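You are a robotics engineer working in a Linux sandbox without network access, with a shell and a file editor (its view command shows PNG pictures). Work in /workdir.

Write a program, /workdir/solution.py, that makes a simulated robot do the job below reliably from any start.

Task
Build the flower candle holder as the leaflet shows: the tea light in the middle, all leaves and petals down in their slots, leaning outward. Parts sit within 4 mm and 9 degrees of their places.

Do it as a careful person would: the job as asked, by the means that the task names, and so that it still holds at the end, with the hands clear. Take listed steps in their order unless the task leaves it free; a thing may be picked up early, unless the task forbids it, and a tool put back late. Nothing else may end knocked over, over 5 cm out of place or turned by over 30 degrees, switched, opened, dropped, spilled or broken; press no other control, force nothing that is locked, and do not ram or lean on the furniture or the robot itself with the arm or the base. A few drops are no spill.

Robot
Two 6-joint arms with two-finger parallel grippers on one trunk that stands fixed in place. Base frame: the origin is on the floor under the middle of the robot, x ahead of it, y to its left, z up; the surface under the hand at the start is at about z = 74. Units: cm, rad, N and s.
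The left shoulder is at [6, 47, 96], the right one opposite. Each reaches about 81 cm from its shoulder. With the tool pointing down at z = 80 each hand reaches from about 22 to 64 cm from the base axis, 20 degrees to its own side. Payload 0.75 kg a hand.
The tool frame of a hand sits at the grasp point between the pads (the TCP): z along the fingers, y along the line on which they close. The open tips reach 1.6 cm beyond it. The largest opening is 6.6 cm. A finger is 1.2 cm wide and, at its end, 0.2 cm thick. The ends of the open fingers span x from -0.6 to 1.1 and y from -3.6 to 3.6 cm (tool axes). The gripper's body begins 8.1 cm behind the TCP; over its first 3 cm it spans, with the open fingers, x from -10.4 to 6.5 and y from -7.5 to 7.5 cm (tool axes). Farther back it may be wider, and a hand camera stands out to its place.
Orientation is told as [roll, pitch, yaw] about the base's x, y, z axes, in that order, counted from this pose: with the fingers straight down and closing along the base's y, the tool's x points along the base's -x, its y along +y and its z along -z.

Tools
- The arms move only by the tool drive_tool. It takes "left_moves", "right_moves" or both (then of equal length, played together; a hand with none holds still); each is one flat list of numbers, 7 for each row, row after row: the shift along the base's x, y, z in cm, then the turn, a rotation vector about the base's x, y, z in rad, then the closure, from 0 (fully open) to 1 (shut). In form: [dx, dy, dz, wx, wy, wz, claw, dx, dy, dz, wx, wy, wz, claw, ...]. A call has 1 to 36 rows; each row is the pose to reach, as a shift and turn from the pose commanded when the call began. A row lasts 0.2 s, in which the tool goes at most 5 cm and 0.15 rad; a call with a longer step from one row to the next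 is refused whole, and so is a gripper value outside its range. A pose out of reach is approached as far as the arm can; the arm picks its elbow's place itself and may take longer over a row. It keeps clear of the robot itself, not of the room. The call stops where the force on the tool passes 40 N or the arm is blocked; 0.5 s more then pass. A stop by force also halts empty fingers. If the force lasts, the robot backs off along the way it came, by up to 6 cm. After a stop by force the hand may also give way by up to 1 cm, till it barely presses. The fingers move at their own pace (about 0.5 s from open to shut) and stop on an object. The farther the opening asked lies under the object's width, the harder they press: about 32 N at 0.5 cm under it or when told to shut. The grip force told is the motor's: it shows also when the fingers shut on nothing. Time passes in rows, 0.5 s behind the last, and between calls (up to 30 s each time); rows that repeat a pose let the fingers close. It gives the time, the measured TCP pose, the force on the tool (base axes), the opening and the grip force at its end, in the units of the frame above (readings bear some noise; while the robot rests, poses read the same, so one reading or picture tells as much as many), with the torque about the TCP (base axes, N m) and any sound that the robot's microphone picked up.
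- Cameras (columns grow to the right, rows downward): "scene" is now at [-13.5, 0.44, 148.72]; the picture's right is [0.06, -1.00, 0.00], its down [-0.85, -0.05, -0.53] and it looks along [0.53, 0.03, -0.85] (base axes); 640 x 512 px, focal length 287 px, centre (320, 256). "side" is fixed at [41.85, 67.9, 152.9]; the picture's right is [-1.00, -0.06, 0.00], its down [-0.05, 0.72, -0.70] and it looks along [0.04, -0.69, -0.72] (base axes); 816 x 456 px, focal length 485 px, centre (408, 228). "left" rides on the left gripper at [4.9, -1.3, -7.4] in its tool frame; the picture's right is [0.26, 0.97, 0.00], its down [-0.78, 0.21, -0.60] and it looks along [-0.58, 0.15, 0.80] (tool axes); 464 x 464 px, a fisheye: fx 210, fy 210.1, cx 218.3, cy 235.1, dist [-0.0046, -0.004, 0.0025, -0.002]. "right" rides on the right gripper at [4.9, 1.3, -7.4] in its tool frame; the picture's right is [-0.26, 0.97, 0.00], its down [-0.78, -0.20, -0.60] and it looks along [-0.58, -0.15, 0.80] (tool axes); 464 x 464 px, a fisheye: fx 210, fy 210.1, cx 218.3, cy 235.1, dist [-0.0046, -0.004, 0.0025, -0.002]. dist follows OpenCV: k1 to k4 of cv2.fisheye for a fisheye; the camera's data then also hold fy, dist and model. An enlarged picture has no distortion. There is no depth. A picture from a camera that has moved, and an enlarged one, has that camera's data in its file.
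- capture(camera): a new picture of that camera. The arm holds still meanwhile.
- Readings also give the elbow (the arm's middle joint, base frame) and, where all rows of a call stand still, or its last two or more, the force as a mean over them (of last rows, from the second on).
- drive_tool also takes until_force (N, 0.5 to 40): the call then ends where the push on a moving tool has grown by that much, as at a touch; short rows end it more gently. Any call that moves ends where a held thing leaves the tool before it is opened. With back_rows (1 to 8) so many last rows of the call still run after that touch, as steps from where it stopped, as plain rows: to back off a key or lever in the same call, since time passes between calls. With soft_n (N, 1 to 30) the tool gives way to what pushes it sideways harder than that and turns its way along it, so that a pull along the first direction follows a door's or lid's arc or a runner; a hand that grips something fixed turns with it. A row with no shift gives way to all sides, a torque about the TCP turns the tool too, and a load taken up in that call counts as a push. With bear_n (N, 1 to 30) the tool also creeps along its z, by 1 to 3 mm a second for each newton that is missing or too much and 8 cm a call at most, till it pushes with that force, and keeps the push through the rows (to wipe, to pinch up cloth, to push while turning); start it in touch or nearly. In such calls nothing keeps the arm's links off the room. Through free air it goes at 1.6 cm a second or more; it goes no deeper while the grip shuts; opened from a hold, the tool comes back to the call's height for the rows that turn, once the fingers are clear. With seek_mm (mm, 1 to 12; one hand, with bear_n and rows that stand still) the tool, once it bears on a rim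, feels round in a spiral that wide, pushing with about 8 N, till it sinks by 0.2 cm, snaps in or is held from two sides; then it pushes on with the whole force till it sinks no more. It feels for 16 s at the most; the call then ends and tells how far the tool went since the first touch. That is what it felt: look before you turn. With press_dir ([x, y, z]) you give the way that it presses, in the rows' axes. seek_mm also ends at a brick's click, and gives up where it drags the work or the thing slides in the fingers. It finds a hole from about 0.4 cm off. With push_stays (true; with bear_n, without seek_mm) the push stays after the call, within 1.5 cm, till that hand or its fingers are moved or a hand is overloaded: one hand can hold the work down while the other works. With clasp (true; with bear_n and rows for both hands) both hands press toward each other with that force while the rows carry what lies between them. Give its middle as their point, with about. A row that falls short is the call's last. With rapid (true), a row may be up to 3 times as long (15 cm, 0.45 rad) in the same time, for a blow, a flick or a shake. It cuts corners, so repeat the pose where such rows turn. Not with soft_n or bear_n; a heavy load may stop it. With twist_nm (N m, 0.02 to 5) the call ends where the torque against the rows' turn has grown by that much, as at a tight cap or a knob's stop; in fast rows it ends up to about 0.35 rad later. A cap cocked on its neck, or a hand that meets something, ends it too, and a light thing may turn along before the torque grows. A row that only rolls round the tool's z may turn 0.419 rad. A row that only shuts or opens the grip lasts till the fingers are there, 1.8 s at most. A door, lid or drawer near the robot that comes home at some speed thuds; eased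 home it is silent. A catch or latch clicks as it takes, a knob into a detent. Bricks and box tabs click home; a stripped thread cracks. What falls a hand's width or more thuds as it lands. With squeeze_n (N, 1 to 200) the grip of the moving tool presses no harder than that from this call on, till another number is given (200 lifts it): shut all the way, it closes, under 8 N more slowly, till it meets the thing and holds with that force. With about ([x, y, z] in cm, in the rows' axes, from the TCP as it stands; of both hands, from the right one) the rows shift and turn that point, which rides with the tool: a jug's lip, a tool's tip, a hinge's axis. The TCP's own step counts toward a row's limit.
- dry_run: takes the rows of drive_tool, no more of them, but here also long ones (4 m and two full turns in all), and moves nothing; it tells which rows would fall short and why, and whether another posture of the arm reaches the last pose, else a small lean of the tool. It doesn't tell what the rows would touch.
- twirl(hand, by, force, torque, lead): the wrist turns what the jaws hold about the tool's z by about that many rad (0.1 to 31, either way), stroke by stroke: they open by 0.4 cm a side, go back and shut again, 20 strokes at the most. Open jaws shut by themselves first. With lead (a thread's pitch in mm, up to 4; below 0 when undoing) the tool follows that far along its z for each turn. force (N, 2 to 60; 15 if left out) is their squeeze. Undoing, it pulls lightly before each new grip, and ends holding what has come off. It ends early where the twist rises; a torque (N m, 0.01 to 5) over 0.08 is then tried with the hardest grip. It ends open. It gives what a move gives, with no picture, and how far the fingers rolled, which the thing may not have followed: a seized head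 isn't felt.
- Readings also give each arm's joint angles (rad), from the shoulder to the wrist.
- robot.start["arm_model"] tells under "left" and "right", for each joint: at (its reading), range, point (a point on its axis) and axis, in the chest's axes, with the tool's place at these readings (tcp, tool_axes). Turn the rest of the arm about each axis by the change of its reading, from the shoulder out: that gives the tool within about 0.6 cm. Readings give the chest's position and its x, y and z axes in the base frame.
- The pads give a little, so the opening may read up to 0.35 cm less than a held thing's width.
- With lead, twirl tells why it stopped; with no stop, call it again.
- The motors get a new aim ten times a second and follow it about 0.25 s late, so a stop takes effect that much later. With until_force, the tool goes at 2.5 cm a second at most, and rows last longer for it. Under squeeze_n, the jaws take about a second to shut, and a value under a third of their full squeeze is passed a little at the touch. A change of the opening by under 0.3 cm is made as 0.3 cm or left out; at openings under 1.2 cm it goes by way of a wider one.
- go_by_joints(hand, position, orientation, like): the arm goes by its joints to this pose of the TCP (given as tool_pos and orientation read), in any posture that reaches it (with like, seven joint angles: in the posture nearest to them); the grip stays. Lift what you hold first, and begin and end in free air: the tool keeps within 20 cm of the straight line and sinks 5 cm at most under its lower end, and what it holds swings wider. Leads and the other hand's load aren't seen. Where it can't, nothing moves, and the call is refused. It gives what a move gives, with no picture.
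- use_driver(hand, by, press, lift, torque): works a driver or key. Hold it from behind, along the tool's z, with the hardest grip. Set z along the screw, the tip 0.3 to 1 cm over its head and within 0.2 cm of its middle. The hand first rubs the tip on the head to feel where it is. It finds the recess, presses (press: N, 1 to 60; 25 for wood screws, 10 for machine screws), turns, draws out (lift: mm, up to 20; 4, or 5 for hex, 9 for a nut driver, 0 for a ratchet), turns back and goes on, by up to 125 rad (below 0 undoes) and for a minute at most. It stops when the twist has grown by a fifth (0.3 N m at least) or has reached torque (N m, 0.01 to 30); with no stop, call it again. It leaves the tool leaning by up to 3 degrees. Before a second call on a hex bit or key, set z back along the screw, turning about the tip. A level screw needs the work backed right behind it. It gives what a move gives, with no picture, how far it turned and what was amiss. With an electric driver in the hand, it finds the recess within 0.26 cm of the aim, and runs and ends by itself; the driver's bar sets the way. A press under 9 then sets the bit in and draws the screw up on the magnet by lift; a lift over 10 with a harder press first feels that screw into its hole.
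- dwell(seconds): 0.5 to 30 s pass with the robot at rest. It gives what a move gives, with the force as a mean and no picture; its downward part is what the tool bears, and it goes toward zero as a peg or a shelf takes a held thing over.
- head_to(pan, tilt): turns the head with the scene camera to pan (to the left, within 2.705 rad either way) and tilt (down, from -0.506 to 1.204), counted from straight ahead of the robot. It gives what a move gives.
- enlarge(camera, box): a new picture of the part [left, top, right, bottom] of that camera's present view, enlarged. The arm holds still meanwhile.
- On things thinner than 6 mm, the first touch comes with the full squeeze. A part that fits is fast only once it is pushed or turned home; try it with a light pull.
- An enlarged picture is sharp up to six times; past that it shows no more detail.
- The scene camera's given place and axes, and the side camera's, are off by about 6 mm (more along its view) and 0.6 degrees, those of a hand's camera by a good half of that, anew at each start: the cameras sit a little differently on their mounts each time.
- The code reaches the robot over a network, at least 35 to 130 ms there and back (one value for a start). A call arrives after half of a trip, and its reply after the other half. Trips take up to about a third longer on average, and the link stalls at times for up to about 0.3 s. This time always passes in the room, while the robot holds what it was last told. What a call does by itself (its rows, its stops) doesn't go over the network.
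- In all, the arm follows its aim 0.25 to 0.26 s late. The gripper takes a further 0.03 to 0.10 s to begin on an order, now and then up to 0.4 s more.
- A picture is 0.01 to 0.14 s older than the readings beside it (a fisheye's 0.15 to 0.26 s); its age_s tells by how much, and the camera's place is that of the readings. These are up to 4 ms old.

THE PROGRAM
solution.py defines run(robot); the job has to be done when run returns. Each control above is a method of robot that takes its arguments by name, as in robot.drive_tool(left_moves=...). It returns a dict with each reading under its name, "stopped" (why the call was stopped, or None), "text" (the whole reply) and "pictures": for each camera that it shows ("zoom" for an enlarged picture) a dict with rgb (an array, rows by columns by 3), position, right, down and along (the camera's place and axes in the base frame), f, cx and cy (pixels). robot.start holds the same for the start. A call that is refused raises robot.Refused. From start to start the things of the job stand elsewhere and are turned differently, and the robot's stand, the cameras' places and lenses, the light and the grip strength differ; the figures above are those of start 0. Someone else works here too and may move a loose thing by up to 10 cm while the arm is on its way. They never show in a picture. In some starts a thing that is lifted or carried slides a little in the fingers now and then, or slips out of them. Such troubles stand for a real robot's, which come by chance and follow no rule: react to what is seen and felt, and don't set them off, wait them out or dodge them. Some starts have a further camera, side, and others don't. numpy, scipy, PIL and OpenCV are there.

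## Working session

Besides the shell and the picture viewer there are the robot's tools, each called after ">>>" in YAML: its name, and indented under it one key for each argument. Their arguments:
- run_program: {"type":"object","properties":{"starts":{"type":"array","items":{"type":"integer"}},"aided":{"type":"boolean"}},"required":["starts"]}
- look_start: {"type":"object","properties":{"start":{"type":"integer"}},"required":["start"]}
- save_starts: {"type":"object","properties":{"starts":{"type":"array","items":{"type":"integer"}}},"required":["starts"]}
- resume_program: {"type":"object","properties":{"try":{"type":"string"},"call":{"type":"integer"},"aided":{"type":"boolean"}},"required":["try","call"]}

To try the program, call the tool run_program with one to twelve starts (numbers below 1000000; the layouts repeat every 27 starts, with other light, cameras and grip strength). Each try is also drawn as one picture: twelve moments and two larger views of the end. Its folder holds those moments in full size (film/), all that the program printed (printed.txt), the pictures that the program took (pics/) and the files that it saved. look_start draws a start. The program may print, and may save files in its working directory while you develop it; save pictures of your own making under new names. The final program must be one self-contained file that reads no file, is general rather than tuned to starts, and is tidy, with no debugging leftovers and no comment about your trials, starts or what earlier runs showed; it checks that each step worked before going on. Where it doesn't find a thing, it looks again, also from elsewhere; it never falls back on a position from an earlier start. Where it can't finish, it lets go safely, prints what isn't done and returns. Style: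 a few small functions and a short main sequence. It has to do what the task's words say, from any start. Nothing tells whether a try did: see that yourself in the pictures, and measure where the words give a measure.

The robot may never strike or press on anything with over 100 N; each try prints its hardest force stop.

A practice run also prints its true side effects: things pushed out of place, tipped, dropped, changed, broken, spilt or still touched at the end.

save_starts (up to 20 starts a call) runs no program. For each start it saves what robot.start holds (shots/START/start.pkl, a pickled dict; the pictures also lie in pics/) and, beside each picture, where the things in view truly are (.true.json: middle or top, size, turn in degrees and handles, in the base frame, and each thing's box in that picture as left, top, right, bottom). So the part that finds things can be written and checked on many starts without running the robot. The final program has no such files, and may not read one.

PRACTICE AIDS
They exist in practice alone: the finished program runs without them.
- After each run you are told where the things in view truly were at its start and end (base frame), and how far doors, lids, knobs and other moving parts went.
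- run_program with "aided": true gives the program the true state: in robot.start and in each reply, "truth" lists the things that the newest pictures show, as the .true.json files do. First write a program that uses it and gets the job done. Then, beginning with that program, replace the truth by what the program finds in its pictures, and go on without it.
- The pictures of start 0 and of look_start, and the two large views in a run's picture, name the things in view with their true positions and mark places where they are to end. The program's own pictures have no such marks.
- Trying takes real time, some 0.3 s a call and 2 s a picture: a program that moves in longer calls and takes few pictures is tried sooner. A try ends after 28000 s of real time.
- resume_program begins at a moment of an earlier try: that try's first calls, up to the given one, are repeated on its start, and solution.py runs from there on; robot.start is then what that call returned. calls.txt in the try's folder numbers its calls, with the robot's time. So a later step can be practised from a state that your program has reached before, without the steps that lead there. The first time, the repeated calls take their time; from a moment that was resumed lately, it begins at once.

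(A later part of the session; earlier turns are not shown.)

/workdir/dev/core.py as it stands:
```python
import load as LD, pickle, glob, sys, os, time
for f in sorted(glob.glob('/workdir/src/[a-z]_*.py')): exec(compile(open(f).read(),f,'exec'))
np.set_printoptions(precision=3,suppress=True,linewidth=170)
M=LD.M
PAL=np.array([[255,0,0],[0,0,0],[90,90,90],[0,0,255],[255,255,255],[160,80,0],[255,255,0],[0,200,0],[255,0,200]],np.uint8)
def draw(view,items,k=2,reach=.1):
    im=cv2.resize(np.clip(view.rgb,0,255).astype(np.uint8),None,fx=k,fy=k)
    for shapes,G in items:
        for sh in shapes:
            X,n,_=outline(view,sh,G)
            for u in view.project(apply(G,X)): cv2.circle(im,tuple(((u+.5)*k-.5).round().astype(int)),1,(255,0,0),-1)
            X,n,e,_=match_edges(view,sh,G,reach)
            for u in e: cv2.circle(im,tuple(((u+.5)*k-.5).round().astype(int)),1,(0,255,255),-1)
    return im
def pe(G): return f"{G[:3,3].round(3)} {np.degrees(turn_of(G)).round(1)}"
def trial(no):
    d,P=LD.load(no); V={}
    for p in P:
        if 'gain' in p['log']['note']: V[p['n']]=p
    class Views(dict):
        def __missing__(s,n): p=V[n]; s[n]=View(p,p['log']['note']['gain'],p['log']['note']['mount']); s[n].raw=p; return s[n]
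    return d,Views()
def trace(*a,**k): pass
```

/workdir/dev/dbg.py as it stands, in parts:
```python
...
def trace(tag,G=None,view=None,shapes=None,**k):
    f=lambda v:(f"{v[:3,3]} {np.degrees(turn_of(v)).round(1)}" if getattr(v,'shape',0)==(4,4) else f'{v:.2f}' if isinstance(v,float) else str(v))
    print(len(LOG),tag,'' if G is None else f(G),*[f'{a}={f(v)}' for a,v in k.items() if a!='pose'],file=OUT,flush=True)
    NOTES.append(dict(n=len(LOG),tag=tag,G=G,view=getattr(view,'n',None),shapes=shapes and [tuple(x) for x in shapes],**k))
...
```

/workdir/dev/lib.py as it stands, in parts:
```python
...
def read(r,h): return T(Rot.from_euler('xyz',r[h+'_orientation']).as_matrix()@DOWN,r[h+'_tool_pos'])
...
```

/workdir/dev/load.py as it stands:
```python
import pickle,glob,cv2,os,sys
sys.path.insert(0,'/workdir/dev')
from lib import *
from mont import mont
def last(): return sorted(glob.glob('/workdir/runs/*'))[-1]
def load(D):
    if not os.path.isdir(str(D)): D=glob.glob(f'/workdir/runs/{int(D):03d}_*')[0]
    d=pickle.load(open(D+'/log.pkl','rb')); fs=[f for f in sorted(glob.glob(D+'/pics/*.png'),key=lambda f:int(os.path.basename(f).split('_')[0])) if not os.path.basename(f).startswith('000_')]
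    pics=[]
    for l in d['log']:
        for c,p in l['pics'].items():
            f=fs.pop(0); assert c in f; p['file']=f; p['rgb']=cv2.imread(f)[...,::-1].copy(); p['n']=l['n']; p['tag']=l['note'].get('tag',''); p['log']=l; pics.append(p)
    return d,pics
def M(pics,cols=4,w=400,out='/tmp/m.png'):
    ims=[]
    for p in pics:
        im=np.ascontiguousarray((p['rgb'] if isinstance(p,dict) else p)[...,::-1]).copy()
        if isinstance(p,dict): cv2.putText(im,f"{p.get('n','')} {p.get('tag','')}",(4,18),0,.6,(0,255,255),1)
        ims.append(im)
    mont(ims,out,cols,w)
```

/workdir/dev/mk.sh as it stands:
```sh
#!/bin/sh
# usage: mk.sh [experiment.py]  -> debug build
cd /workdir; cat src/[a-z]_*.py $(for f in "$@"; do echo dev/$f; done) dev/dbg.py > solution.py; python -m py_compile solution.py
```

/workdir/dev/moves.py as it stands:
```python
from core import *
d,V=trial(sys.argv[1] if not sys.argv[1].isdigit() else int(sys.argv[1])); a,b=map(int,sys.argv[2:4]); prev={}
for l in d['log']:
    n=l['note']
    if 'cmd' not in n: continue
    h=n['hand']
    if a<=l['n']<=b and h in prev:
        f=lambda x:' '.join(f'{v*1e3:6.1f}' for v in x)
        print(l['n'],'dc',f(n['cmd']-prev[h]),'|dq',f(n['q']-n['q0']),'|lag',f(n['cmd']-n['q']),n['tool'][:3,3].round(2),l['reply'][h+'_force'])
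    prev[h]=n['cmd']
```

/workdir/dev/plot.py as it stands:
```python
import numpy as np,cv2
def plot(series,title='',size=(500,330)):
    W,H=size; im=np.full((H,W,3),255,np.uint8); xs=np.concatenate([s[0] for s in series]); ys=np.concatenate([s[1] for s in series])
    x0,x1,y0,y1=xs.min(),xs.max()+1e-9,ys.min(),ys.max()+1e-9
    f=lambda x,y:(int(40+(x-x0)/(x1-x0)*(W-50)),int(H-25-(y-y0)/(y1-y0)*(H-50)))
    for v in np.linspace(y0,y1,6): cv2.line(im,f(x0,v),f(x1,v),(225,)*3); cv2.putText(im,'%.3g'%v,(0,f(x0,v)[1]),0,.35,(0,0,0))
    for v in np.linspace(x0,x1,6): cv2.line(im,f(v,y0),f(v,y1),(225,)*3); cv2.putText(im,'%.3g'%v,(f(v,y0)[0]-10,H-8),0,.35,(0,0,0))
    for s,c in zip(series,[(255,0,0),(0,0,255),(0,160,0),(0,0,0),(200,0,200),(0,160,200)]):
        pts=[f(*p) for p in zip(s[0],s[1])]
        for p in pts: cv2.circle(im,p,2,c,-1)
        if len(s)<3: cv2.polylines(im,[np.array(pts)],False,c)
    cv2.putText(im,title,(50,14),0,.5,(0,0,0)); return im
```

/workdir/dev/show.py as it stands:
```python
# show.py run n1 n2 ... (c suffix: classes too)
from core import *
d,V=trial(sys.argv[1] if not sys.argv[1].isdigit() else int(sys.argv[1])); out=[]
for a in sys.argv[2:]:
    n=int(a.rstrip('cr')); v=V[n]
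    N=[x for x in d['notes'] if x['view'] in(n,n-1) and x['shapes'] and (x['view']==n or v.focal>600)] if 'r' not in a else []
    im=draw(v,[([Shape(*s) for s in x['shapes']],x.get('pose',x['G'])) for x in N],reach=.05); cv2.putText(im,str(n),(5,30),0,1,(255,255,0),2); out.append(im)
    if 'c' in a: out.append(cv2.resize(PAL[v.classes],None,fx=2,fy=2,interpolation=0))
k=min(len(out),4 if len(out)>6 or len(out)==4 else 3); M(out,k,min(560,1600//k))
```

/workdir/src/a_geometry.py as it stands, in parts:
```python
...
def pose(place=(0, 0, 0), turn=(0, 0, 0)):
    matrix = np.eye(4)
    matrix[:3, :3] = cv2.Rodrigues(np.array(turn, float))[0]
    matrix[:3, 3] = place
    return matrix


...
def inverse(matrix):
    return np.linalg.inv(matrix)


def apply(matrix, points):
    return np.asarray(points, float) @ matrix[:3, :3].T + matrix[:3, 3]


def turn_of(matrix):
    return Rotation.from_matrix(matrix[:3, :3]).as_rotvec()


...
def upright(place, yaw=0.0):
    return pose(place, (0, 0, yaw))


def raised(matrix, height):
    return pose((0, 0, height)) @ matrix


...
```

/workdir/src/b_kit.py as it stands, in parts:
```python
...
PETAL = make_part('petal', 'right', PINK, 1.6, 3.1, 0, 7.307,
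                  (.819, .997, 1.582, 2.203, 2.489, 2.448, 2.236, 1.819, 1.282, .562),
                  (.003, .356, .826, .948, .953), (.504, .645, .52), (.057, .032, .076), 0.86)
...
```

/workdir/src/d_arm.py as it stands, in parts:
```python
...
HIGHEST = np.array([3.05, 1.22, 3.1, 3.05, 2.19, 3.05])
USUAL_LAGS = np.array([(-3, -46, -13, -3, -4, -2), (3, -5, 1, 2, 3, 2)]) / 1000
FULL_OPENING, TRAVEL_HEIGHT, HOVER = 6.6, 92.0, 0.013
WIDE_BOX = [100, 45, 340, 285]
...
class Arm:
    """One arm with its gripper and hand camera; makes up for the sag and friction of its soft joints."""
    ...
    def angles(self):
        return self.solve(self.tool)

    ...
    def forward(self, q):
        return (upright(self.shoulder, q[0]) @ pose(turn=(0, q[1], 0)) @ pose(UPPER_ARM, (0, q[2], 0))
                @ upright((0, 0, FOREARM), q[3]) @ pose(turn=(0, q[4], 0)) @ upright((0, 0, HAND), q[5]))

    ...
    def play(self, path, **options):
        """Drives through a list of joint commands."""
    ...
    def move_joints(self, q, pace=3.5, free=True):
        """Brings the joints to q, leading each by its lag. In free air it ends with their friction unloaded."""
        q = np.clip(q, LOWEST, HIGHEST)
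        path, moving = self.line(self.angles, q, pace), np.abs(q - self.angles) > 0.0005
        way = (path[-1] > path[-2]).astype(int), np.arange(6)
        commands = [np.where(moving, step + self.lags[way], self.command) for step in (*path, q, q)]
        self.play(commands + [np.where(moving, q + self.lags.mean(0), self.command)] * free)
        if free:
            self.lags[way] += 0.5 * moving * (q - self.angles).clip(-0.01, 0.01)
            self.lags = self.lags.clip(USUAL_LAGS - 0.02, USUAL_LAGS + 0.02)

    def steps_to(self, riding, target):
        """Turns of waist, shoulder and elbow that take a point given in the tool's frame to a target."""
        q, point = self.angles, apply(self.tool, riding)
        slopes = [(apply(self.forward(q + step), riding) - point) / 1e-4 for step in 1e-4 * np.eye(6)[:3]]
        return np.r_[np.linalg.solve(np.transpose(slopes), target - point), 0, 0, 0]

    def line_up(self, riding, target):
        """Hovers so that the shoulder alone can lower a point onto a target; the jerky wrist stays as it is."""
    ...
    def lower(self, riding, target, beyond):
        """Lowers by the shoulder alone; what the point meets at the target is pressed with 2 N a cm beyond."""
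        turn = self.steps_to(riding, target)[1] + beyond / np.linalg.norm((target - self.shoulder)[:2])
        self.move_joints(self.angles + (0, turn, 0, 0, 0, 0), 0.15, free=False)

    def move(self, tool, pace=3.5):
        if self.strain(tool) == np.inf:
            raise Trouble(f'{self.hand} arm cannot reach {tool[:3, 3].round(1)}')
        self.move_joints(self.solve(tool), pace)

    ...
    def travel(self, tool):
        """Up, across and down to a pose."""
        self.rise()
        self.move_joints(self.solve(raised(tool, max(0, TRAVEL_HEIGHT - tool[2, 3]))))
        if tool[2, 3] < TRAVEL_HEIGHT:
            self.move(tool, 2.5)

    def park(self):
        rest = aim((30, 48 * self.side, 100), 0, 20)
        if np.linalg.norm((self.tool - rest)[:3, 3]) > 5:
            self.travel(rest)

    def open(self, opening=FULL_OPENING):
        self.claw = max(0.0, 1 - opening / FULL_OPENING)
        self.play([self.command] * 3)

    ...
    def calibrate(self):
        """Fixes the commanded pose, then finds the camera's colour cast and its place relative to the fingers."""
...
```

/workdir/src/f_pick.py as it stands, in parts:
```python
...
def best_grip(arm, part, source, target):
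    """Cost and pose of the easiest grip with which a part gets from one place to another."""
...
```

>>> run_program:
  starts: [1,2]
  aided: true

```text
start 1: the program ran to its end; ended at 353 s after 164 calls; force stops 0; side effects: none; picture: runs/017_start1/film.png
truly, at the start (base frame, cm): flower base middle [52.8, 2.5, 75.2], turned -89.0 degrees; yellow tea light middle [40.3, 4.6, 74.7], turned -90.0 degrees; clay leaf middle [54.3, 33.2, 77.0], turned -81.0 degrees; clay leaf middle [55.5, 25.3, 77.0], turned -81.0 degrees; clay leaf middle [56.7, 17.4, 77.0], turned -81.0 degrees; clay leaf middle [63.8, 30.6, 77.0], turned -81.0 degrees; clay leaf middle [65.0, 22.7, 77.0], turned -81.0 degrees; clay petal middle [45.3, -8.6, 77.8], turned -100.0 degrees; clay petal middle [43.9, -16.5, 77.9], turned -100.0 degrees; clay petal middle [42.5, -24.4, 77.8], turned -100.0 degrees; clay petal middle [53.4, -14.1, 77.8], turned -100.0 degrees; clay petal middle [52.1, -22.0, 77.8], turned -100.0 degrees; leaf stand middle [57.7, 25.6, 74.9], turned -81.0 degrees; petal stand middle [46.2, -16.9, 74.9], turned -100.0 degrees
truly, at the end (base frame, cm): flower base middle [52.8, 2.5, 75.2], turned -89.0 degrees; yellow tea light middle [40.3, 4.6, 74.7], turned -90.0 degrees; clay leaf middle [54.3, 33.2, 77.0], turned -81.0 degrees; clay leaf middle [55.5, 25.3, 77.0], turned -81.0 degrees; clay leaf middle [56.7, 17.4, 77.0], turned -81.0 degrees; clay leaf middle [63.8, 30.6, 77.0], turned -81.0 degrees; clay leaf middle [65.0, 22.7, 77.0], turned -81.0 degrees; clay petal middle [45.3, -8.6, 77.8], turned -100.0 degrees; clay petal middle [43.9, -16.5, 77.9], turned -100.0 degrees; clay petal middle [42.5, -24.4, 77.8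], turned -100.0 degrees; clay petal middle [53.4, -14.1, 77.8], turned -100.0 degrees; clay petal middle [52.1, -22.0, 77.8], turned -100.0 degrees; leaf stand middle [57.7, 25.6, 74.9], turned -81.0 degrees; petal stand middle [46.2, -16.9, 74.9], turned -100.0 degrees
calls 164 pictures 2 clock [353.3] cpu 2

start 2: the program ran to its end; ended at 336 s after 160 calls; force stops 0; side effects: none; picture: runs/017_start2/film.png
truly, at the start (base frame, cm): flower base middle [48.2, -3.1, 75.2], turned -61.0 degrees; yellow tea light middle [51.2, 13.3, 74.7], turned -68.0 degrees; clay leaf middle [46.7, 36.4, 77.0], turned -98.0 degrees; clay leaf middle [45.5, 28.5, 77.0], turned -98.0 degrees; clay leaf middle [44.4, 20.6, 77.0], turned -98.0 degrees; clay leaf middle [55.0, 31.2, 77.0], turned -98.0 degrees; clay leaf middle [53.9, 23.3, 77.0], turned -98.0 degrees; clay petal middle [46.6, -18.0, 77.8], turned -80.0 degrees; clay petal middle [47.9, -25.9, 77.9], turned -80.0 degrees; clay petal middle [49.3, -33.8, 77.8], turned -80.0 degrees; clay petal middle [56.1, -20.4, 77.8], turned -80.0 degrees; clay petal middle [57.5, -28.3, 77.8], turned -80.0 degrees; leaf stand middle [47.7, 28.2, 74.9], turned -98.0 degrees; petal stand middle [50.3, -25.5, 74.9], turned -80.0 degrees
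truly, at the end (base frame, cm): flower base middle [48.2, -3.1, 75.2], turned -61.0 degrees; yellow tea light middle [51.2, 13.3, 74.7], turned -68.0 degrees; clay leaf middle [46.7, 36.4, 77.0], turned -98.0 degrees; clay leaf middle [45.5, 28.5, 77.0], turned -98.0 degrees; clay leaf middle [44.4, 20.6, 77.0], turned -98.0 degrees; clay leaf middle [55.0, 31.2, 77.0], turned -98.0 degrees; clay leaf middle [53.9, 23.3, 77.0], turned -98.0 degrees; clay petal middle [46.6, -18.0, 77.8], turned -80.0 degrees; clay petal middle [47.9, -25.9, 77.9], turned -80.0 degrees; clay petal middle [49.3, -33.8, 77.8], turned -80.0 degrees; clay petal middle [56.1, -20.4, 77.8], turned -80.0 degrees; clay petal middle [57.5, -28.3, 77.8], turned -80.0 degrees; leaf stand middle [47.7, 28.2, 74.9], turned -98.0 degrees; petal stand middle [50.3, -25.5, 74.9], turned -80.0 degrees
calls 160 pictures 2 clock [336.3] cpu 2
```

```bash
cd /workdir && grep -h RES runs/017_*/trace.txt | cut -d' ' -f3-; head -32 runs/017_start1/trace.txt | grep up; python dev/moves.py runs/017_start1 10 30 | cut -c1-145
```

```text
 hand=l its=4 e0=[-0.75  0.9  -1.23] h=0.54 m0=[-0.35  0.23] m1=[ 0.66 -0.18] z=-0.06 lags=[ -2.   3. -41.  -7. -10.   3.]
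 hand=l its=2 e0=[ 0.09 -0.15 -0.94] h=0.86 m0=[0.16 0.12] m1=[-2.21 -0.14] z=-0.14 lags=[ -2.   2. -41.  -4. -14.  -4.]
 hand=l its=8 e0=[ 1.42  1.33 -1.09] h=0.97 m0=[0.16 0.1 ] m1=[1.34 0.41] z=-0.12 lags=[ -2.   1. -42.  -3. -11.  -7.]
 hand=l its=6 e0=[ 0.22 -0.42 -3.75] h=0.76 m0=[0.36 0.33] m1=[0.75 0.93] z=0.36 lags=[ -2.   0. -44.  -8. -12.  -3.]
 hand=l its=8 e0=[-0.12 -1.55  3.22] h=0.66 m0=[-0.34  0.04] m1=[0.4  0.64] z=0.04 lags=[ -1.   1. -48.  -5.  -9.  -4.]
 hand=l its=7 e0=[-0.9  -2.03  1.56] h=0.60 m0=[-0.42 -0.23] m1=[-1.74 -0.34] z=-0.13 lags=[ -2.   1. -47.  -7. -18.  -1.]
 hand=l its=10 e0=[-0.19 -1.13  2.21] h=0.87 m0=[-1.07 -0.12] m1=[-0.48 -0.05] z=-0.31 lags=[ -3.   2. -51.  -5. -19.  -6.]
 hand=l its=9 e0=[ 0.12 -0.09  1.72] h=0.84 m0=[-0.43 -0.32] m1=[ 1.25 -0.67] z=-0.00 lags=[ -2.   2. -50.  -4. -14.  -3.]
 hand=r its=3 e0=[ 0.09 -0.68 -2.62] h=0.67 m0=[0.14 0.07] m1=[0.03 0.05] z=-0.12 lags=[ -3.   3. -41.  -3. -16.   1.]
 hand=r its=10 e0=[-0.74 -1.67 -4.71] h=0.75 m0=[ 0.42 -0.77] m1=[0.68 0.19] z=0.34 lags=[ -2.   2. -46.  -6. -13.  -4.]
 hand=r its=8 e0=[ 1.22 -0.22  0.17] h=0.84 m0=[0.07 0.24] m1=[0.32 0.15] z=0.03 lags=[ -2.   3. -46.  -2. -14. -10.]
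 hand=r its=2 e0=[ 0.44 -0.09 -1.42] h=0.67 m0=[-0.05 -0.16] m1=[0.19 0.28] z=0.04 lags=[ -1.   3. -47.  -4. -15. -10.]
 hand=r its=9 e0=[0.65 0.6  1.44] h=0.83 m0=[-0.02  0.23] m1=[0.02 0.08] z=0.03 lags=[ -0.   3. -49.  -5. -11. -10.]
 hand=r its=10 e0=[0.46 0.89 0.18] h=0.80 m0=[0.27 0.37] m1=[-0.29  0.33] z=0.16 lags=[ -1.   2. -49.  -3. -15.  -3.]
 hand=r its=5 e0=[-0.81  0.27  1.58] h=0.59 m0=[ 0.08 -0.38] m1=[-0.24 -0.18] z=0.14 lags=[ -2.   3. -51.  -4. -15.  -4.]
 hand=r its=3 e0=[-1.05  0.46 -0.63] h=0.53 m0=[ 0.17 -0.26] m1=[ 1.02 -0.18] z=0.03 lags=[ -2.   3. -51.  -7. -13.  -6.]
 hand=l its=3 e0=[ 0.88  0.45 -0.01] h=0.98 m0=[ 0.2  -0.31] m1=[0.43 0.18] z=-0.03 lags=[ -3.   3. -41.  -4. -12.   5.]
 hand=l its=10 e0=[-0.91  1.08 -2.33] h=0.55 m0=[-0.15  0.61] m1=[-1.66  0.15] z=-0.05 lags=[ -2.   3. -44.  -5. -14.   2.]
 hand=l its=5 e0=[ 1.14 -2.01  3.38] h=0.79 m0=[ 0.  -0.2] m1=[-0.  -0.1] z=-0.05 lags=[ -4.   3. -42.  -5. -11.  -1.]
 hand=l its=3 e0=[-1.16 -0.07 -1.23] h=0.73 m0=[-0.42  0.28] m1=[-1.11  0.11] z=-0.14 lags=[ -3.   2. -46.  -3. -20.  -4.]
 hand=l its=10 e0=[ 1.68 -0.56  2.94] h=0.71 m0=[ 0.33 -0.29] m1=[0.68 0.25] z=0.13 lags=[ -2.   2. -47.  -5. -18.  -1.]
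 hand=l its=10 e0=[-0.16 -1.21  0.06] h=0.52 m0=[ 0.08 -0.44] m1=[-0.71 -0.28] z=0.06 lags=[ -2.   2. -46.  -6. -12.  -7.]
 hand=l its=6 e0=[1.17 1.03 0.47] h=0.59 m0=[-0.42 -0.23] m1=[ 0.26 -0.21] z=-0.22 lags=[ -3.   2. -43.  -0. -19. -12.]
 hand=l its=10 e0=[ 1.86 -0.82 -0.46] h=1.18 m0=[1.9  0.18] m1=[ 0.11 -0.31] z=0.17 lags=[ -3.   1. -51.  -3. -19.  -2.]
 hand=r its=3 e0=[-0.32  1.2  -0.64] h=0.75 m0=[ 0.16 -0.  ] m1=[0.37 0.32] z=0.03 lags=[ -2.   3. -41.  -7.  -8.  -1.]
 hand=r its=6 e0=[ 0.88 -0.88 -0.93] h=0.90 m0=[ 0.25 -0.11] m1=[ 0.76 -0.01] z=0.17 lags=[ -4.   3. -47.  -7. -10.  -3.]
 hand=r its=2 e0=[ 1.2  -0.55 -0.23] h=0.52 m0=[0.09 0.24] m1=[-0.65  0.14] z=-0.04 lags=[ -3.   2. -51.  -8.  -9.  -3.]
 hand=r its=8 e0=[-1.37  1.26  3.12] h=0.68 m0=[-0.46 -0.11] m1=[-1.51  0.59] z=-0.11 lags=[ -4.   1. -50.  -6. -11.  -1.]
 hand=r its=10 e0=[ 0.5  -0.84  0.77] h=0.78 m0=[ 1.16 -0.06] m1=[ 1.43 -0.06] z=0.07 lags=[ -3.   3. -48.  -4. -13.  -3.]
 hand=r its=2 e0=[-0.02  0.3   0.13] h=0.59 m0=[0.36 0.09] m1=[-1.17 -0.26] z=-0.13 lags=[ -4.   4. -47.  -8. -10.  -4.]
 hand=r its=4 e0=[-0.23 -0.98  0.11] h=0.63 m0=[0.19 0.26] m1=[0.2 0.2] z=0.36 lags=[ -3.   3. -50.  -7. -10.  -8.]
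 hand=r its=9 e0=[1.83 0.91 3.02] h=0.87 m0=[-0.38 -0.17] m1=[-0.75  0.68] z=0.07 lags=[ -2.   3. -49.  -7.  -8.  -4.]
10    up  steps=[  0.     8.81 -11.08]
11    up  steps=[-1.37  0.    7.6 ]
12    up  steps=[-1.19  0.    0.  ]
13    up  steps=[-1.19  0.    0.  ]
14    up  steps=[0. 0. 0.]
17    up  steps=[-1.77  0.    2.26]
18    up  steps=[-2.81  0.   -7.66]
19    up  steps=[0. 0. 0.]
23    up  steps=[-0.82  6.97 -6.13]
24    up  steps=[ 0.    0.   -3.39]
25    up  steps=[0.   0.   3.05]
26    up  steps=[ 0.    0.   -3.23]
27    up  steps=[0.   0.   4.05]
28    up  steps=[0.  0.  3.3]
29    up  steps=[ 0.    0.   -5.13]
30    up  steps=[ 0.87  0.   -4.16]
31    up  steps=[0. 0. 0.]
34    up  steps=[ -4.27   5.33 -12.52]
35    up  steps=[0.   0.   4.13]
36    up  steps=[ 0.    0.   -2.99]
37    up  steps=[1.05 0.   0.  ]
38    up  steps=[-0.98  0.    0.  ]
39    up  steps=[-0.98  0.    0.  ]
40    up  steps=[0. 0. 0.]
43    up  steps=[ 0.91 11.09  0.  ]
44    up  steps=[ 1.35  5.62 -7.33]
45    up  steps=[ 1.57  0.   -5.35]
46    up  steps=[0.82 0.   5.72]
10 dc    1.3   15.2   96.9   -7.3 -112.0   17.4 |dq    4.1   16.1   97.5   -7.2 -111.6   22.7 |lag    2.2  -23.6   -7.5   -2.8   -4.2    3.9 [34.
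11 dc    0.0    9.3   -9.6    0.0    0.0    0.0 |dq    0.9   13.5  -18.4   -0.1   -0.3    1.3 |lag    1.4  -27.7    1.3   -2.7   -3.9    2.6 [34.
12 dc   -1.3    0.0    2.1    0.0    0.0    0.0 |dq    0.6   -0.1    6.2   -2.0    1.8    1.2 |lag   -0.5  -27.6   -2.8   -0.7   -5.7    1.4 [34.
13 dc    0.3    0.0    0.0    0.0    0.0    0.0 |dq   -0.3    0.7   -2.4    1.0    3.6   -0.9 |lag    0.0  -28.3   -0.4   -1.7   -9.3    2.3 [34.
14 dc   -0.5    0.0    0.0    0.0    0.0    0.0 |dq   -0.7    0.4   -0.8   -0.5    0.5    1.4 |lag    0.2  -28.7    0.4   -1.2   -9.8    0.9 [34.
15 dc    0.0   31.5    0.0    0.0    0.0    0.0 |dq   -0.3    4.4   12.4   -2.1  -16.4    2.5 |lag    0.5   -1.6  -12.0    0.9    6.6   -1.7 [34.
16 dc   -8.9   31.4 -262.6  253.9  850.5 -3033.1 |dq   -9.5   49.1 -262.4  255.0  853.3 -3035.9 |lag    1.2  -19.4  -12.2   -0.1    3.7    1.2 [3
17 dc    0.2    3.2  117.8   -4.2 -119.2  -16.6 |dq    3.7    4.6  118.0   -9.6 -121.5  -16.7 |lag   -2.4  -20.8  -12.4    5.3    6.0    1.3 [32.
18 dc    0.6    0.0    7.1    0.0    0.0    0.0 |dq   -1.7    0.9    9.6    5.2    0.4   -1.9 |lag   -0.1  -21.7  -14.8    0.1    5.6    3.1 [32.
19 dc   -2.8    0.0   -2.2    0.0    0.0    0.0 |dq   -1.8   -0.7   -8.0   -1.0   -0.7    2.9 |lag   -1.0  -21.0   -9.0    1.2    6.3    0.2 [32.
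20 dc    0.0   33.6    0.0    0.0    0.0    0.0 |dq   -0.3   17.9    4.6   -0.5    5.1   -0.5 |lag   -0.7   -5.3  -13.6    1.7    1.2    0.7 [32.
22 dc   31.4  -35.2 -111.8 -506.7 -127.8 4414.2 |dq   30.2  -15.7 -118.8 -500.7 -127.2 4414.0 |lag    0.5  -24.8   -6.6   -4.3    0.6    0.8 [27.
23 dc    0.2    4.3  115.3    0.2 -111.0   44.1 |dq    3.3    2.1  121.3   -1.1 -111.7   52.1 |lag   -2.6  -22.6  -12.6   -3.0    1.4   -7.1 [27.
24 dc    1.1    6.7   -3.1    0.0    0.0    0.0 |dq   -1.0    6.4   -3.4    0.4   -0.5   -5.4 |lag   -0.6  -22.4  -12.4   -3.4    1.9   -1.8 [27.
25 dc    0.0    0.0   -1.3    0.0    0.0    0.0 |dq    0.2   -0.4   -5.9   -0.0   -0.4   -0.3 |lag   -0.8  -22.0   -7.8   -3.4    2.3   -1.5 [27.
26 dc    0.0    0.0    1.2    0.0    0.0    0.0 |dq   -0.2   -0.1    1.8   -0.1    3.7   -1.4 |lag   -0.6  -21.9   -8.5   -3.2   -1.4   -0.1 [27.
27 dc    0.0    0.0   -4.1    0.0    0.0    0.0 |dq   -0.1    0.5   -5.0   -1.0   -1.7    1.0 |lag   -0.5  -22.4   -7.6   -2.3    0.3   -1.2 [27.
28 dc    0.0    0.0    2.8    0.0    0.0    0.0 |dq   -0.1   -1.2    7.2   -0.1   -6.1   -1.6 |lag   -0.4  -21.2  -12.1   -2.1    6.4    0.4 [27.
29 dc    0.0    0.0    5.7    0.0    0.0    0.0 |dq    0.3    1.1    3.3   -0.6    4.6    0.1 |lag   -0.7  -22.3   -9.7   -1.5    1.8    0.4 [27.
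30 dc    0.0    0.0   -5.1    0.0    0.0    0.0 |dq   -0.1   -1.3    1.0   -0.3   -1.7   -0.2 |lag   -0.6  -21.0  -15.8   -1.2    3.6    0.5 [27.
```

```bash
cd /workdir/dev && cat > /tmp/p9.py <<'E'
import sys; sys.path.insert(0,'/workdir/dev')
import pickle,numpy as np,cv2,glob
from plot import plot
R={3:[],4:[],2:[]}
for D in glob.glob('/workdir/runs/017*'):
    d=pickle.load(open(D+'/log.pkl','rb')); prev={}
    for l in d['log']:
        n=l['note']
        if 'cmd' not in n: continue
        h=n['hand']; J=np.array(l['reply'][h+'_joint angles'])[[0,1,3,4,5,6]]
        if h in prev:
            dc=n['cmd']-prev[h][0]
            for j in R:
                if abs(dc[j])<1e-9 and abs(dc).max()>0: R[j].append(((n['cmd']-n['q0'])[j]*1e3,(n['q']-n['q0'])[j]*1e3,dc[1]>.015,(J-prev[h][1])[j]*1e3))
        prev[h]=n['cmd'],J
ims=[]
for j,r in R.items():
    r=np.array(r); lo=r[:,2]>0
    ims.append(plot([(r[~lo,0],r[~lo,1],1),(r[lo,0],r[lo,1],1)],f'joint {j}: jump vs lag before (red: lowering)'))
cv2.imwrite('/tmp/m.png',np.hstack(ims))
E
python /tmp/p9.py
```

```text
(no output)
```

View /tmp/m.png

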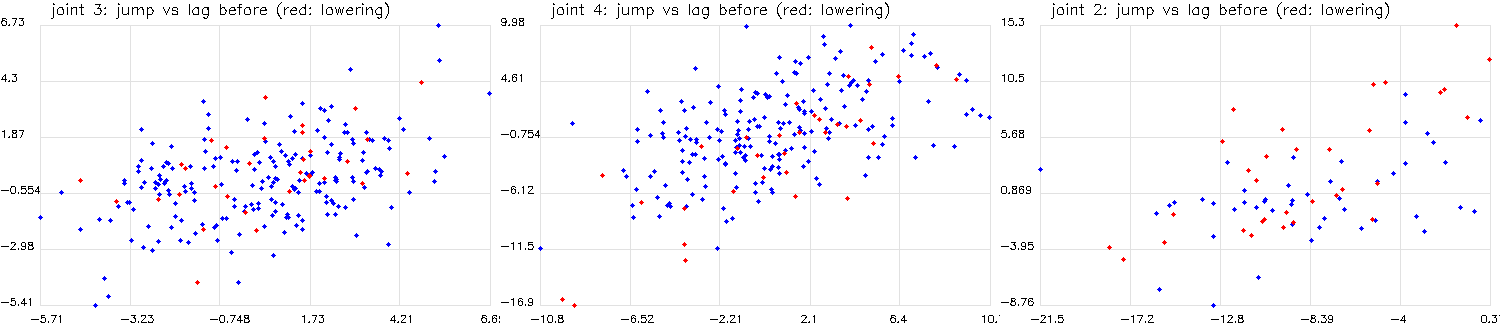

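```bash
cd /workdir/dev && cat > /tmp/p10.py <<'E'
import pickle,numpy as np,glob
np.set_printoptions(precision=1,suppress=True,linewidth=200)
f=lambda x:' '.join(f'{v*1e3:6.1f}' for v in x)
for D in sorted(glob.glob('/workdir/runs/017*'))[:1]:
    d=pickle.load(open(D+'/log.pkl','rb')); prev={}
    for l in d['log']:
        n=l['note']
        if 'cmd' not in n: continue
        h=n['hand']; J=np.array(l['reply'][h+'_joint angles'])[[0,1,3,4,5,6]]
        if h in prev:
            dc=n['cmd']-prev[h][0]
            if dc[1]>.015 and abs(dc[2:]).max()==0: print(l['n'],'dc1',f(dc[1:2]),'lag0',f((prev[h][0]-n['q0'])[1:5]),'|dq',f((n['q']-n['q0'])[1:5]),'|dJ',f((J-prev[h][1])[1:5]),'|J-q',f((J-n['q'])[1:5]),'q',n['q'][1:5].round(2),len(l['args'][h+'_moves'])//7)
        prev[h]=n['cmd'],J
E
python /tmp/p10.py
```

```text
15 dc1   31.5 lag0  -28.7    0.4   -1.2   -9.8 |dq    4.4   12.4   -2.1  -16.4 |dJ    5.0   10.0    2.0  -14.0 |J-q   -0.9    0.5  248.5    0.4 q [ 0.7  1.1 -0.1  1.1] 8
20 dc1   33.6 lag0  -21.0   -9.0    1.2    6.3 |dq   17.9    4.6   -0.5    5.1 |dJ   17.0    7.0    2.0    6.0 |J-q   -0.8    2.7 -248.5   -1.3 q [0.8 0.9 0.1 1.8] 9
32 dc1   36.6 lag0  -22.6   -1.8   -1.7   -3.9 |dq   14.7    9.8    0.5  -12.6 |dJ   16.0    7.0    0.0  -13.0 |J-q    0.5   -0.1  755.1   -0.1 q [ 0.8  0.9 -0.4  1.5] 10
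41 dc1   27.1 lag0  -22.4   -9.2    0.5    2.8 |dq    7.7   -1.7    3.6   -0.3 |dJ    7.0    0.0   -3.0   -3.0 |J-q    1.0   -0.1  688.4    1.0 q [ 0.7  1.  -0.3  1.3] 8
52 dc1   32.8 lag0  -25.0  -11.2   -1.0   -0.9 |dq   12.6   -2.8    1.7   -0.8 |dJ   12.0    0.0   -1.0   -2.0 |J-q    0.5    0.9  636.6    0.4 q [ 0.7  1.  -0.3  1.2] 8
62 dc1   31.2 lag0  -25.7   -6.8    3.3    4.9 |dq   14.2    1.2    1.8    4.3 |dJ   15.0   -2.0   -2.0    6.0 |J-q   -1.1    0.6 -360.8   -0.8 q [0.8 0.9 0.2 1.8] 8
75 dc1   37.8 lag0  -24.2   -7.4    3.2   -6.0 |dq   18.9    4.6   -0.1   -7.1 |dJ   19.0    3.0    0.0   -6.0 |J-q   -0.4    0.8 -737.2   -0.7 q [0.7 1.  0.4 1.3] 10
87 dc1   40.2 lag0  -29.0   -5.3   -1.4   -9.2 |dq   10.1   10.2   -4.4  -16.9 |dJ   12.0    8.0    1.0  -16.0 |J-q    1.0   -1.1  298.0    1.1 q [ 0.7  1.1 -0.1  1.1] 10
94 dc1   29.8 lag0  -20.9   -7.1    1.6    1.6 |dq   14.2    0.7    0.0   -0.3 |dJ   15.0   -1.0    0.0    1.0 |J-q    1.8   -2.3   -0.6    1.9 q [0.8 0.9 0.4 1.5] 8
107 dc1   30.5 lag0  -24.9  -10.6    1.6    3.4 |dq    7.9   -1.4    0.9    0.4 |dJ    9.0    0.0    3.0   -2.0 |J-q    0.9   -0.7    1.8    1.0 q [ 0.7  1.1 -0.1  1. ] 8
118 dc1   33.7 lag0  -20.2   -8.3    2.1    0.6 |dq   15.1    0.2    0.1   -0.7 |dJ   16.0    2.0    0.0   -1.0 |J-q    1.0   -1.0   -0.5    0.4 q [0.8 0.9 0.4 1.6] 9
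123 dc1   32.6 lag0  -25.0  -15.0    1.5    3.8 |dq   11.8   -0.9    2.4    0.2 |dJ   10.0    0.0    3.0    2.0 |J-q   -0.6   -1.3   -0.0    1.3 q [0.7 1.  0.3 1.2] 8
135 dc1   36.3 lag0  -26.7   -9.7    1.5   -1.5 |dq   10.7    6.3    0.3   -6.0 |dJ   11.0    7.0    0.0   -7.0 |J-q    1.4   -1.2   -1.0   -0.1 q [0.7 1.  0.3 1.2] 9
149 dc1   36.6 lag0  -25.0  -10.5   -0.6    5.2 |dq   10.5    4.0   -0.7   -1.4 |dJ    9.0    7.0    0.0   -4.0 |J-q    0.2    0.7    0.5   -1.2 q [ 0.8  0.9 -0.   1.8] 8
157 dc1   34.5 lag0  -29.1  -12.1    0.1    3.9 |dq    3.5    8.0    0.7   -6.6 |dJ    6.0    5.0    3.0   -5.0 |J-q    2.6   -4.5    1.6    3.7 q [ 0.7  1.1 -0.1  1. ] 7
163 dc1   36.3 lag0  -33.6  -11.0   -2.4   -0.1 |dq    8.2    1.9   -0.9   -4.6 |dJ    9.0    4.0    0.0   -4.0 |J-q    0.3    0.2    1.4    0.5 q [ 0.8  0.9 -0.4  1.6] 7
```

```bash
cd /workdir/dev && cat > /tmp/p11.py <<'E'
import sys; sys.path.insert(0,'/workdir/dev')
from core import *
from plot import plot
R=[]
for D in sorted(glob.glob('/workdir/runs/017*'))[:1]:
    d=pickle.load(open(D+'/log.pkl','rb'))
    class Rb: start=dict(d['start'],pictures={'left':0,'right':0})
    A={h:Arm(Rb,h) for h in('left','right')}
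    for l in d['log']:
        n=l['note']
        if 'cmd' not in n or n['hand']!='left' or n['tool'][2,3]>97: continue
        h=n['hand']; a=A[h]; q=n['q']; T0=a.forward(q)
        J=np.array([np.r_[(a.forward(q+s)-T0)[:3,3]/100,turn_of(a.forward(q+s)@inverse(T0))]/1e-5 for s in 1e-5*np.eye(6)])
        R.append(np.r_[(n['cmd']-q)*1e3,J@np.r_[l['reply'][h+'_force'],l['reply'][h+'_torque']]])
R=np.array(R)
ims=[plot([(R[:,j],R[:,6+j],1)],f'joint {j}: torque vs lag') for j in range(6)]
cv2.imwrite('/tmp/m.png',np.vstack([np.hstack(ims[:3]),np.hstack(ims[3:])]))
E
python /tmp/p11.py
```

```text
(no output)
```

View /tmp/m.png

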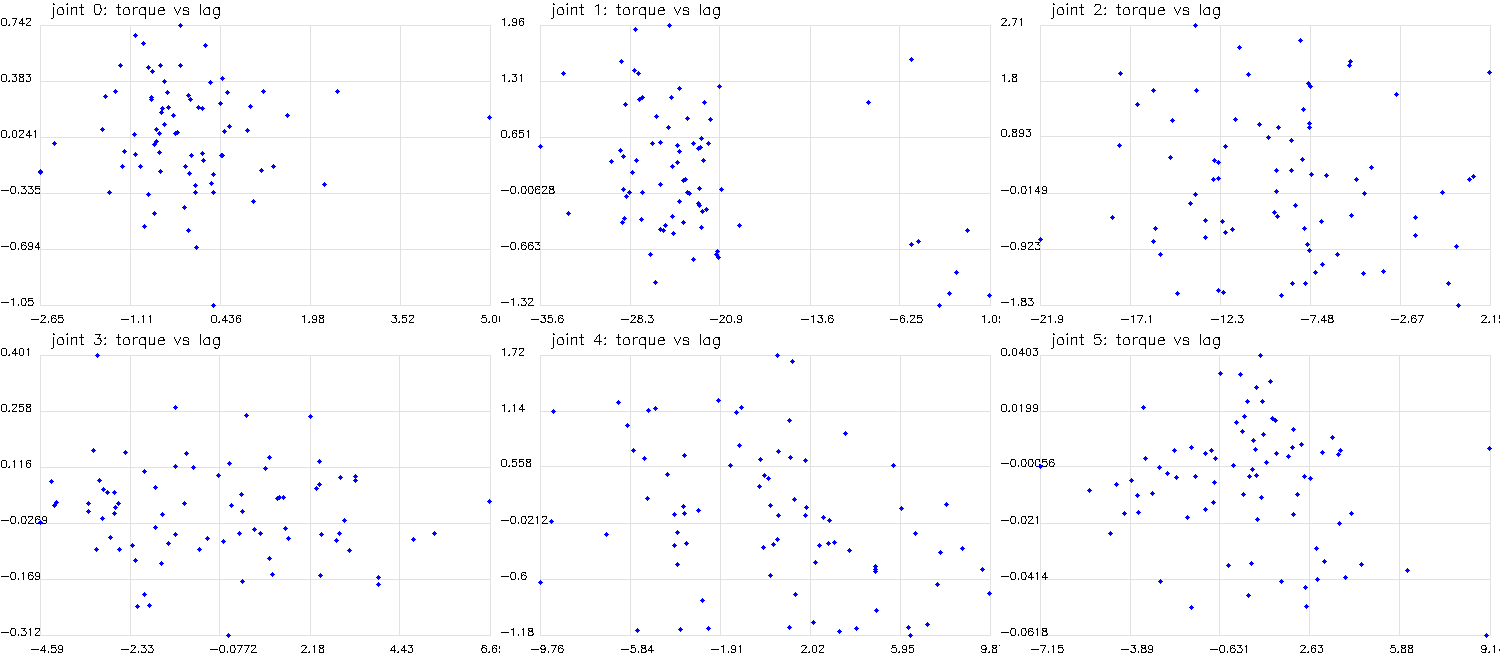

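```bash
cd /workdir && python - <<'E'
s=open('src/d_arm.py').read()
old=s[s.index("        commands = [np.where(moving"):s.index("        if free:\n            self.lags[way]")]
new='''        rest = q + self.lags.mean(0)
        self.play([np.where(moving, step + self.lags[way], rest) for step in (*path, q, q)] + [rest] * free)
'''
s=s.replace(old,new).replace("(-3, -46, -13, -3, -4, -2), (3, -5, 1, 2, 3, 2)","(-3, -46, -14, -3, -3, -2), (3, -5, -3, 3, 3, 2)")
s=s.replace("self.lags = self.lags.clip(USUAL_LAGS - 0.02, USUAL_LAGS + 0.02)","self.lags = self.lags.clip(USUAL_LAGS - LAG_SPREAD, USUAL_LAGS + LAG_SPREAD)")
s=s.replace("FULL_OPENING, TRAVEL","LAG_SPREAD = np.array([3, 12, 5, 1, 1, 1]) / 1000\nFULL_OPENING, TRAVEL")
open('src/d_arm.py','w').write(s)
E
cat > dev/e8.py <<'E'
def run(robot):
    arms=Arm(robot,'left'),Arm(robot,'right'); rng=np.random.default_rng(int(robot.start['left_tool_pos'][0]*100))
    for A in arms: A.calibrate(); A.park()
    for A in arms:
        for i in range(12):
            while 1:
                az=rng.uniform(-180,180); P=upright((33,0,86),np.radians(az))@pose((4,0,0)); part=PETAL
                c,hold=best_grip(A,part,P,P)
                if c<9: break
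            foot=apply(inverse(hold),(0,0,-1.3)); tg=P[:3,3]
            def flat(): return apply(upright((0,0,0),-A.angles[0]),apply(A.tool,foot)-tg)*10
            A.travel(raised(P,6)@hold); A.move(raised(P,2.3)@hold,1)
            tg=tg+np.r_[rng.normal(0,.15,2),0]
            n=len(LOG); A.line_up(foot,tg); n=len(LOG)-n; h=(apply(A.tool,foot)-tg)[2]
            def miss():
                s=A.steps_to(foot,tg); s[[0,2]]=0; d=apply(A.forward(A.angles+s),foot)-tg
                q=A.angles
                for k in range(3): s[1]+=(apply(A.forward(q+s),foot)-tg)[2]/55
                return apply(upright((0,0,0),-q[0]),apply(A.forward(q+s),foot)-tg)[:2]*10
            m0=miss(); A.lower(foot,tg,0); m1=miss(); z=flat()[2]
            G=pose(tg-P[:3,3])@raised(P,1.3)@hold; E=[]
            for k in range(3):
                A.move(raised(G,1.5),1); A.move(G,.4 if i%2 else 1.); E.append(flat())
            trace('RES',None,hand=A.hand[0],its=n,m0=m0,m1=m1,z=z,E=np.ravel(E),lags=(A.lags[:,:3].T.ravel()*1e3).round())
        A.park()
E
sh dev/mk.sh e8.py; cat > /tmp/st.py <<'E'
import pickle,glob,sys,numpy as np
np.set_printoptions(precision=2,suppress=True,linewidth=200)
N=[n for D in glob.glob(f'/workdir/runs/{sys.argv[1]}*') for n in pickle.load(open(D+'/log.pkl','rb'))['notes'] if n['tag']=='RES']
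for k in ('its','m0','m1','z','E'):
    if k not in N[0]: continue
    x=np.array([n[k] for n in N]); print(k,'mean',x.mean(0),'std',x.std(0))
print(np.array([n['m1'][0] for n in N]))
E=np.array([n['E'] for n in N]).reshape(-1,3,3)
for o in (0,1): print('pace',o,'rep',(E[o::2,2]-E[o::2,1]).std(0),(E[o::2,1]-E[o::2,0]).std(0),'abs',E[o::2].reshape(-1,3).std(0))
E
```

```text
(no output)
```

>>> run_program:
  starts: [4]
  aided: true

```text
start 4: the program ran to its end; ended at 676 s after 330 calls; force stops 0; side effects: none; picture: runs/018_start4/film.png
truly, at the start (base frame, cm): flower base middle [54.3, -2.0, 75.2], turned -95.0 degrees; yellow tea light middle [44.5, 9.7, 74.7], turned -121.0 degrees; clay leaf middle [37.5, 34.4, 77.0], turned -79.0 degrees; clay leaf middle [38.9, 26.5, 77.0], turned -79.0 degrees; clay leaf middle [40.4, 18.7, 77.0], turned -79.0 degrees; clay leaf middle [47.0, 32.1, 77.0], turned -79.0 degrees; clay leaf middle [48.5, 24.3, 77.0], turned -79.0 degrees; clay petal middle [49.8, -18.1, 77.8], turned -87.0 degrees; clay petal middle [50.2, -26.1, 77.9], turned -87.0 degrees; clay petal middle [50.5, -34.1, 77.8], turned -87.0 degrees; clay petal middle [59.0, -21.7, 77.8], turned -87.0 degrees; clay petal middle [59.3, -29.7, 77.8], turned -87.0 degrees; leaf stand middle [41.1, 26.9, 74.9], turned -79.0 degrees; petal stand middle [52.5, -26.0, 74.9], turned -87.0 degrees
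truly, at the end (base frame, cm): flower base middle [54.3, -2.0, 75.2], turned -95.0 degrees; yellow tea light middle [44.5, 9.7, 74.7], turned -121.0 degrees; clay leaf middle [37.5, 34.4, 77.0], turned -79.0 degrees; clay leaf middle [38.9, 26.5, 77.0], turned -79.0 degrees; clay leaf middle [40.4, 18.7, 77.0], turned -79.0 degrees; clay leaf middle [47.0, 32.1, 77.0], turned -79.0 degrees; clay leaf middle [48.5, 24.3, 77.0], turned -79.0 degrees; clay petal middle [49.8, -18.1, 77.8], turned -87.0 degrees; clay petal middle [50.2, -26.1, 77.9], turned -87.0 degrees; clay petal middle [50.5, -34.1, 77.8], turned -87.0 degrees; clay petal middle [59.0, -21.7, 77.8], turned -87.0 degrees; clay petal middle [59.3, -29.7, 77.8], turned -87.0 degrees; leaf stand middle [41.1, 26.9, 74.9], turned -79.0 degrees; petal stand middle [52.5, -26.0, 74.9], turned -87.0 degrees
calls 330 pictures 2 clock [676.5] cpu 3
```

```bash
cd /workdir && python /tmp/st.py 018
```

```text
its mean 4.208333333333333 std 2.9997106341927195
m0 mean [-0.05 -0.09] std [0.4  0.24]
m1 mean [ 0.12 -0.21] std [0.77 0.61]
z mean -0.3433401585405586 std 1.424888227207159
E mean [ 0.13 -0.16  0.04  0.09 -0.12  0.42  0.17 -0.08  0.09] std [0.83 0.66 1.31 0.82 0.43 0.81 0.57 0.68 1.16]
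[-0.46 -0.02 -2.23  0.02  0.25  0.39 -0.82 -0.53 -0.51  0.18  1.42  0.39  0.81  0.05  0.33 -0.81  0.71  0.45 -0.23  1.22  1.23  0.59  0.43 -0.04]
pace 0 rep [0.89 0.58 1.53] [0.91 0.61 1.47] abs [0.72 0.54 1.27]
pace 1 rep [1.08 0.75 1.5 ] [1.04 0.9  1.38] abs [0.77 0.66 0.9 ]
```

```bash
cd /workdir
cd dev && python show.py 14 14r 19r 58r 64r 69r 71r
```

```text
(no output)
```

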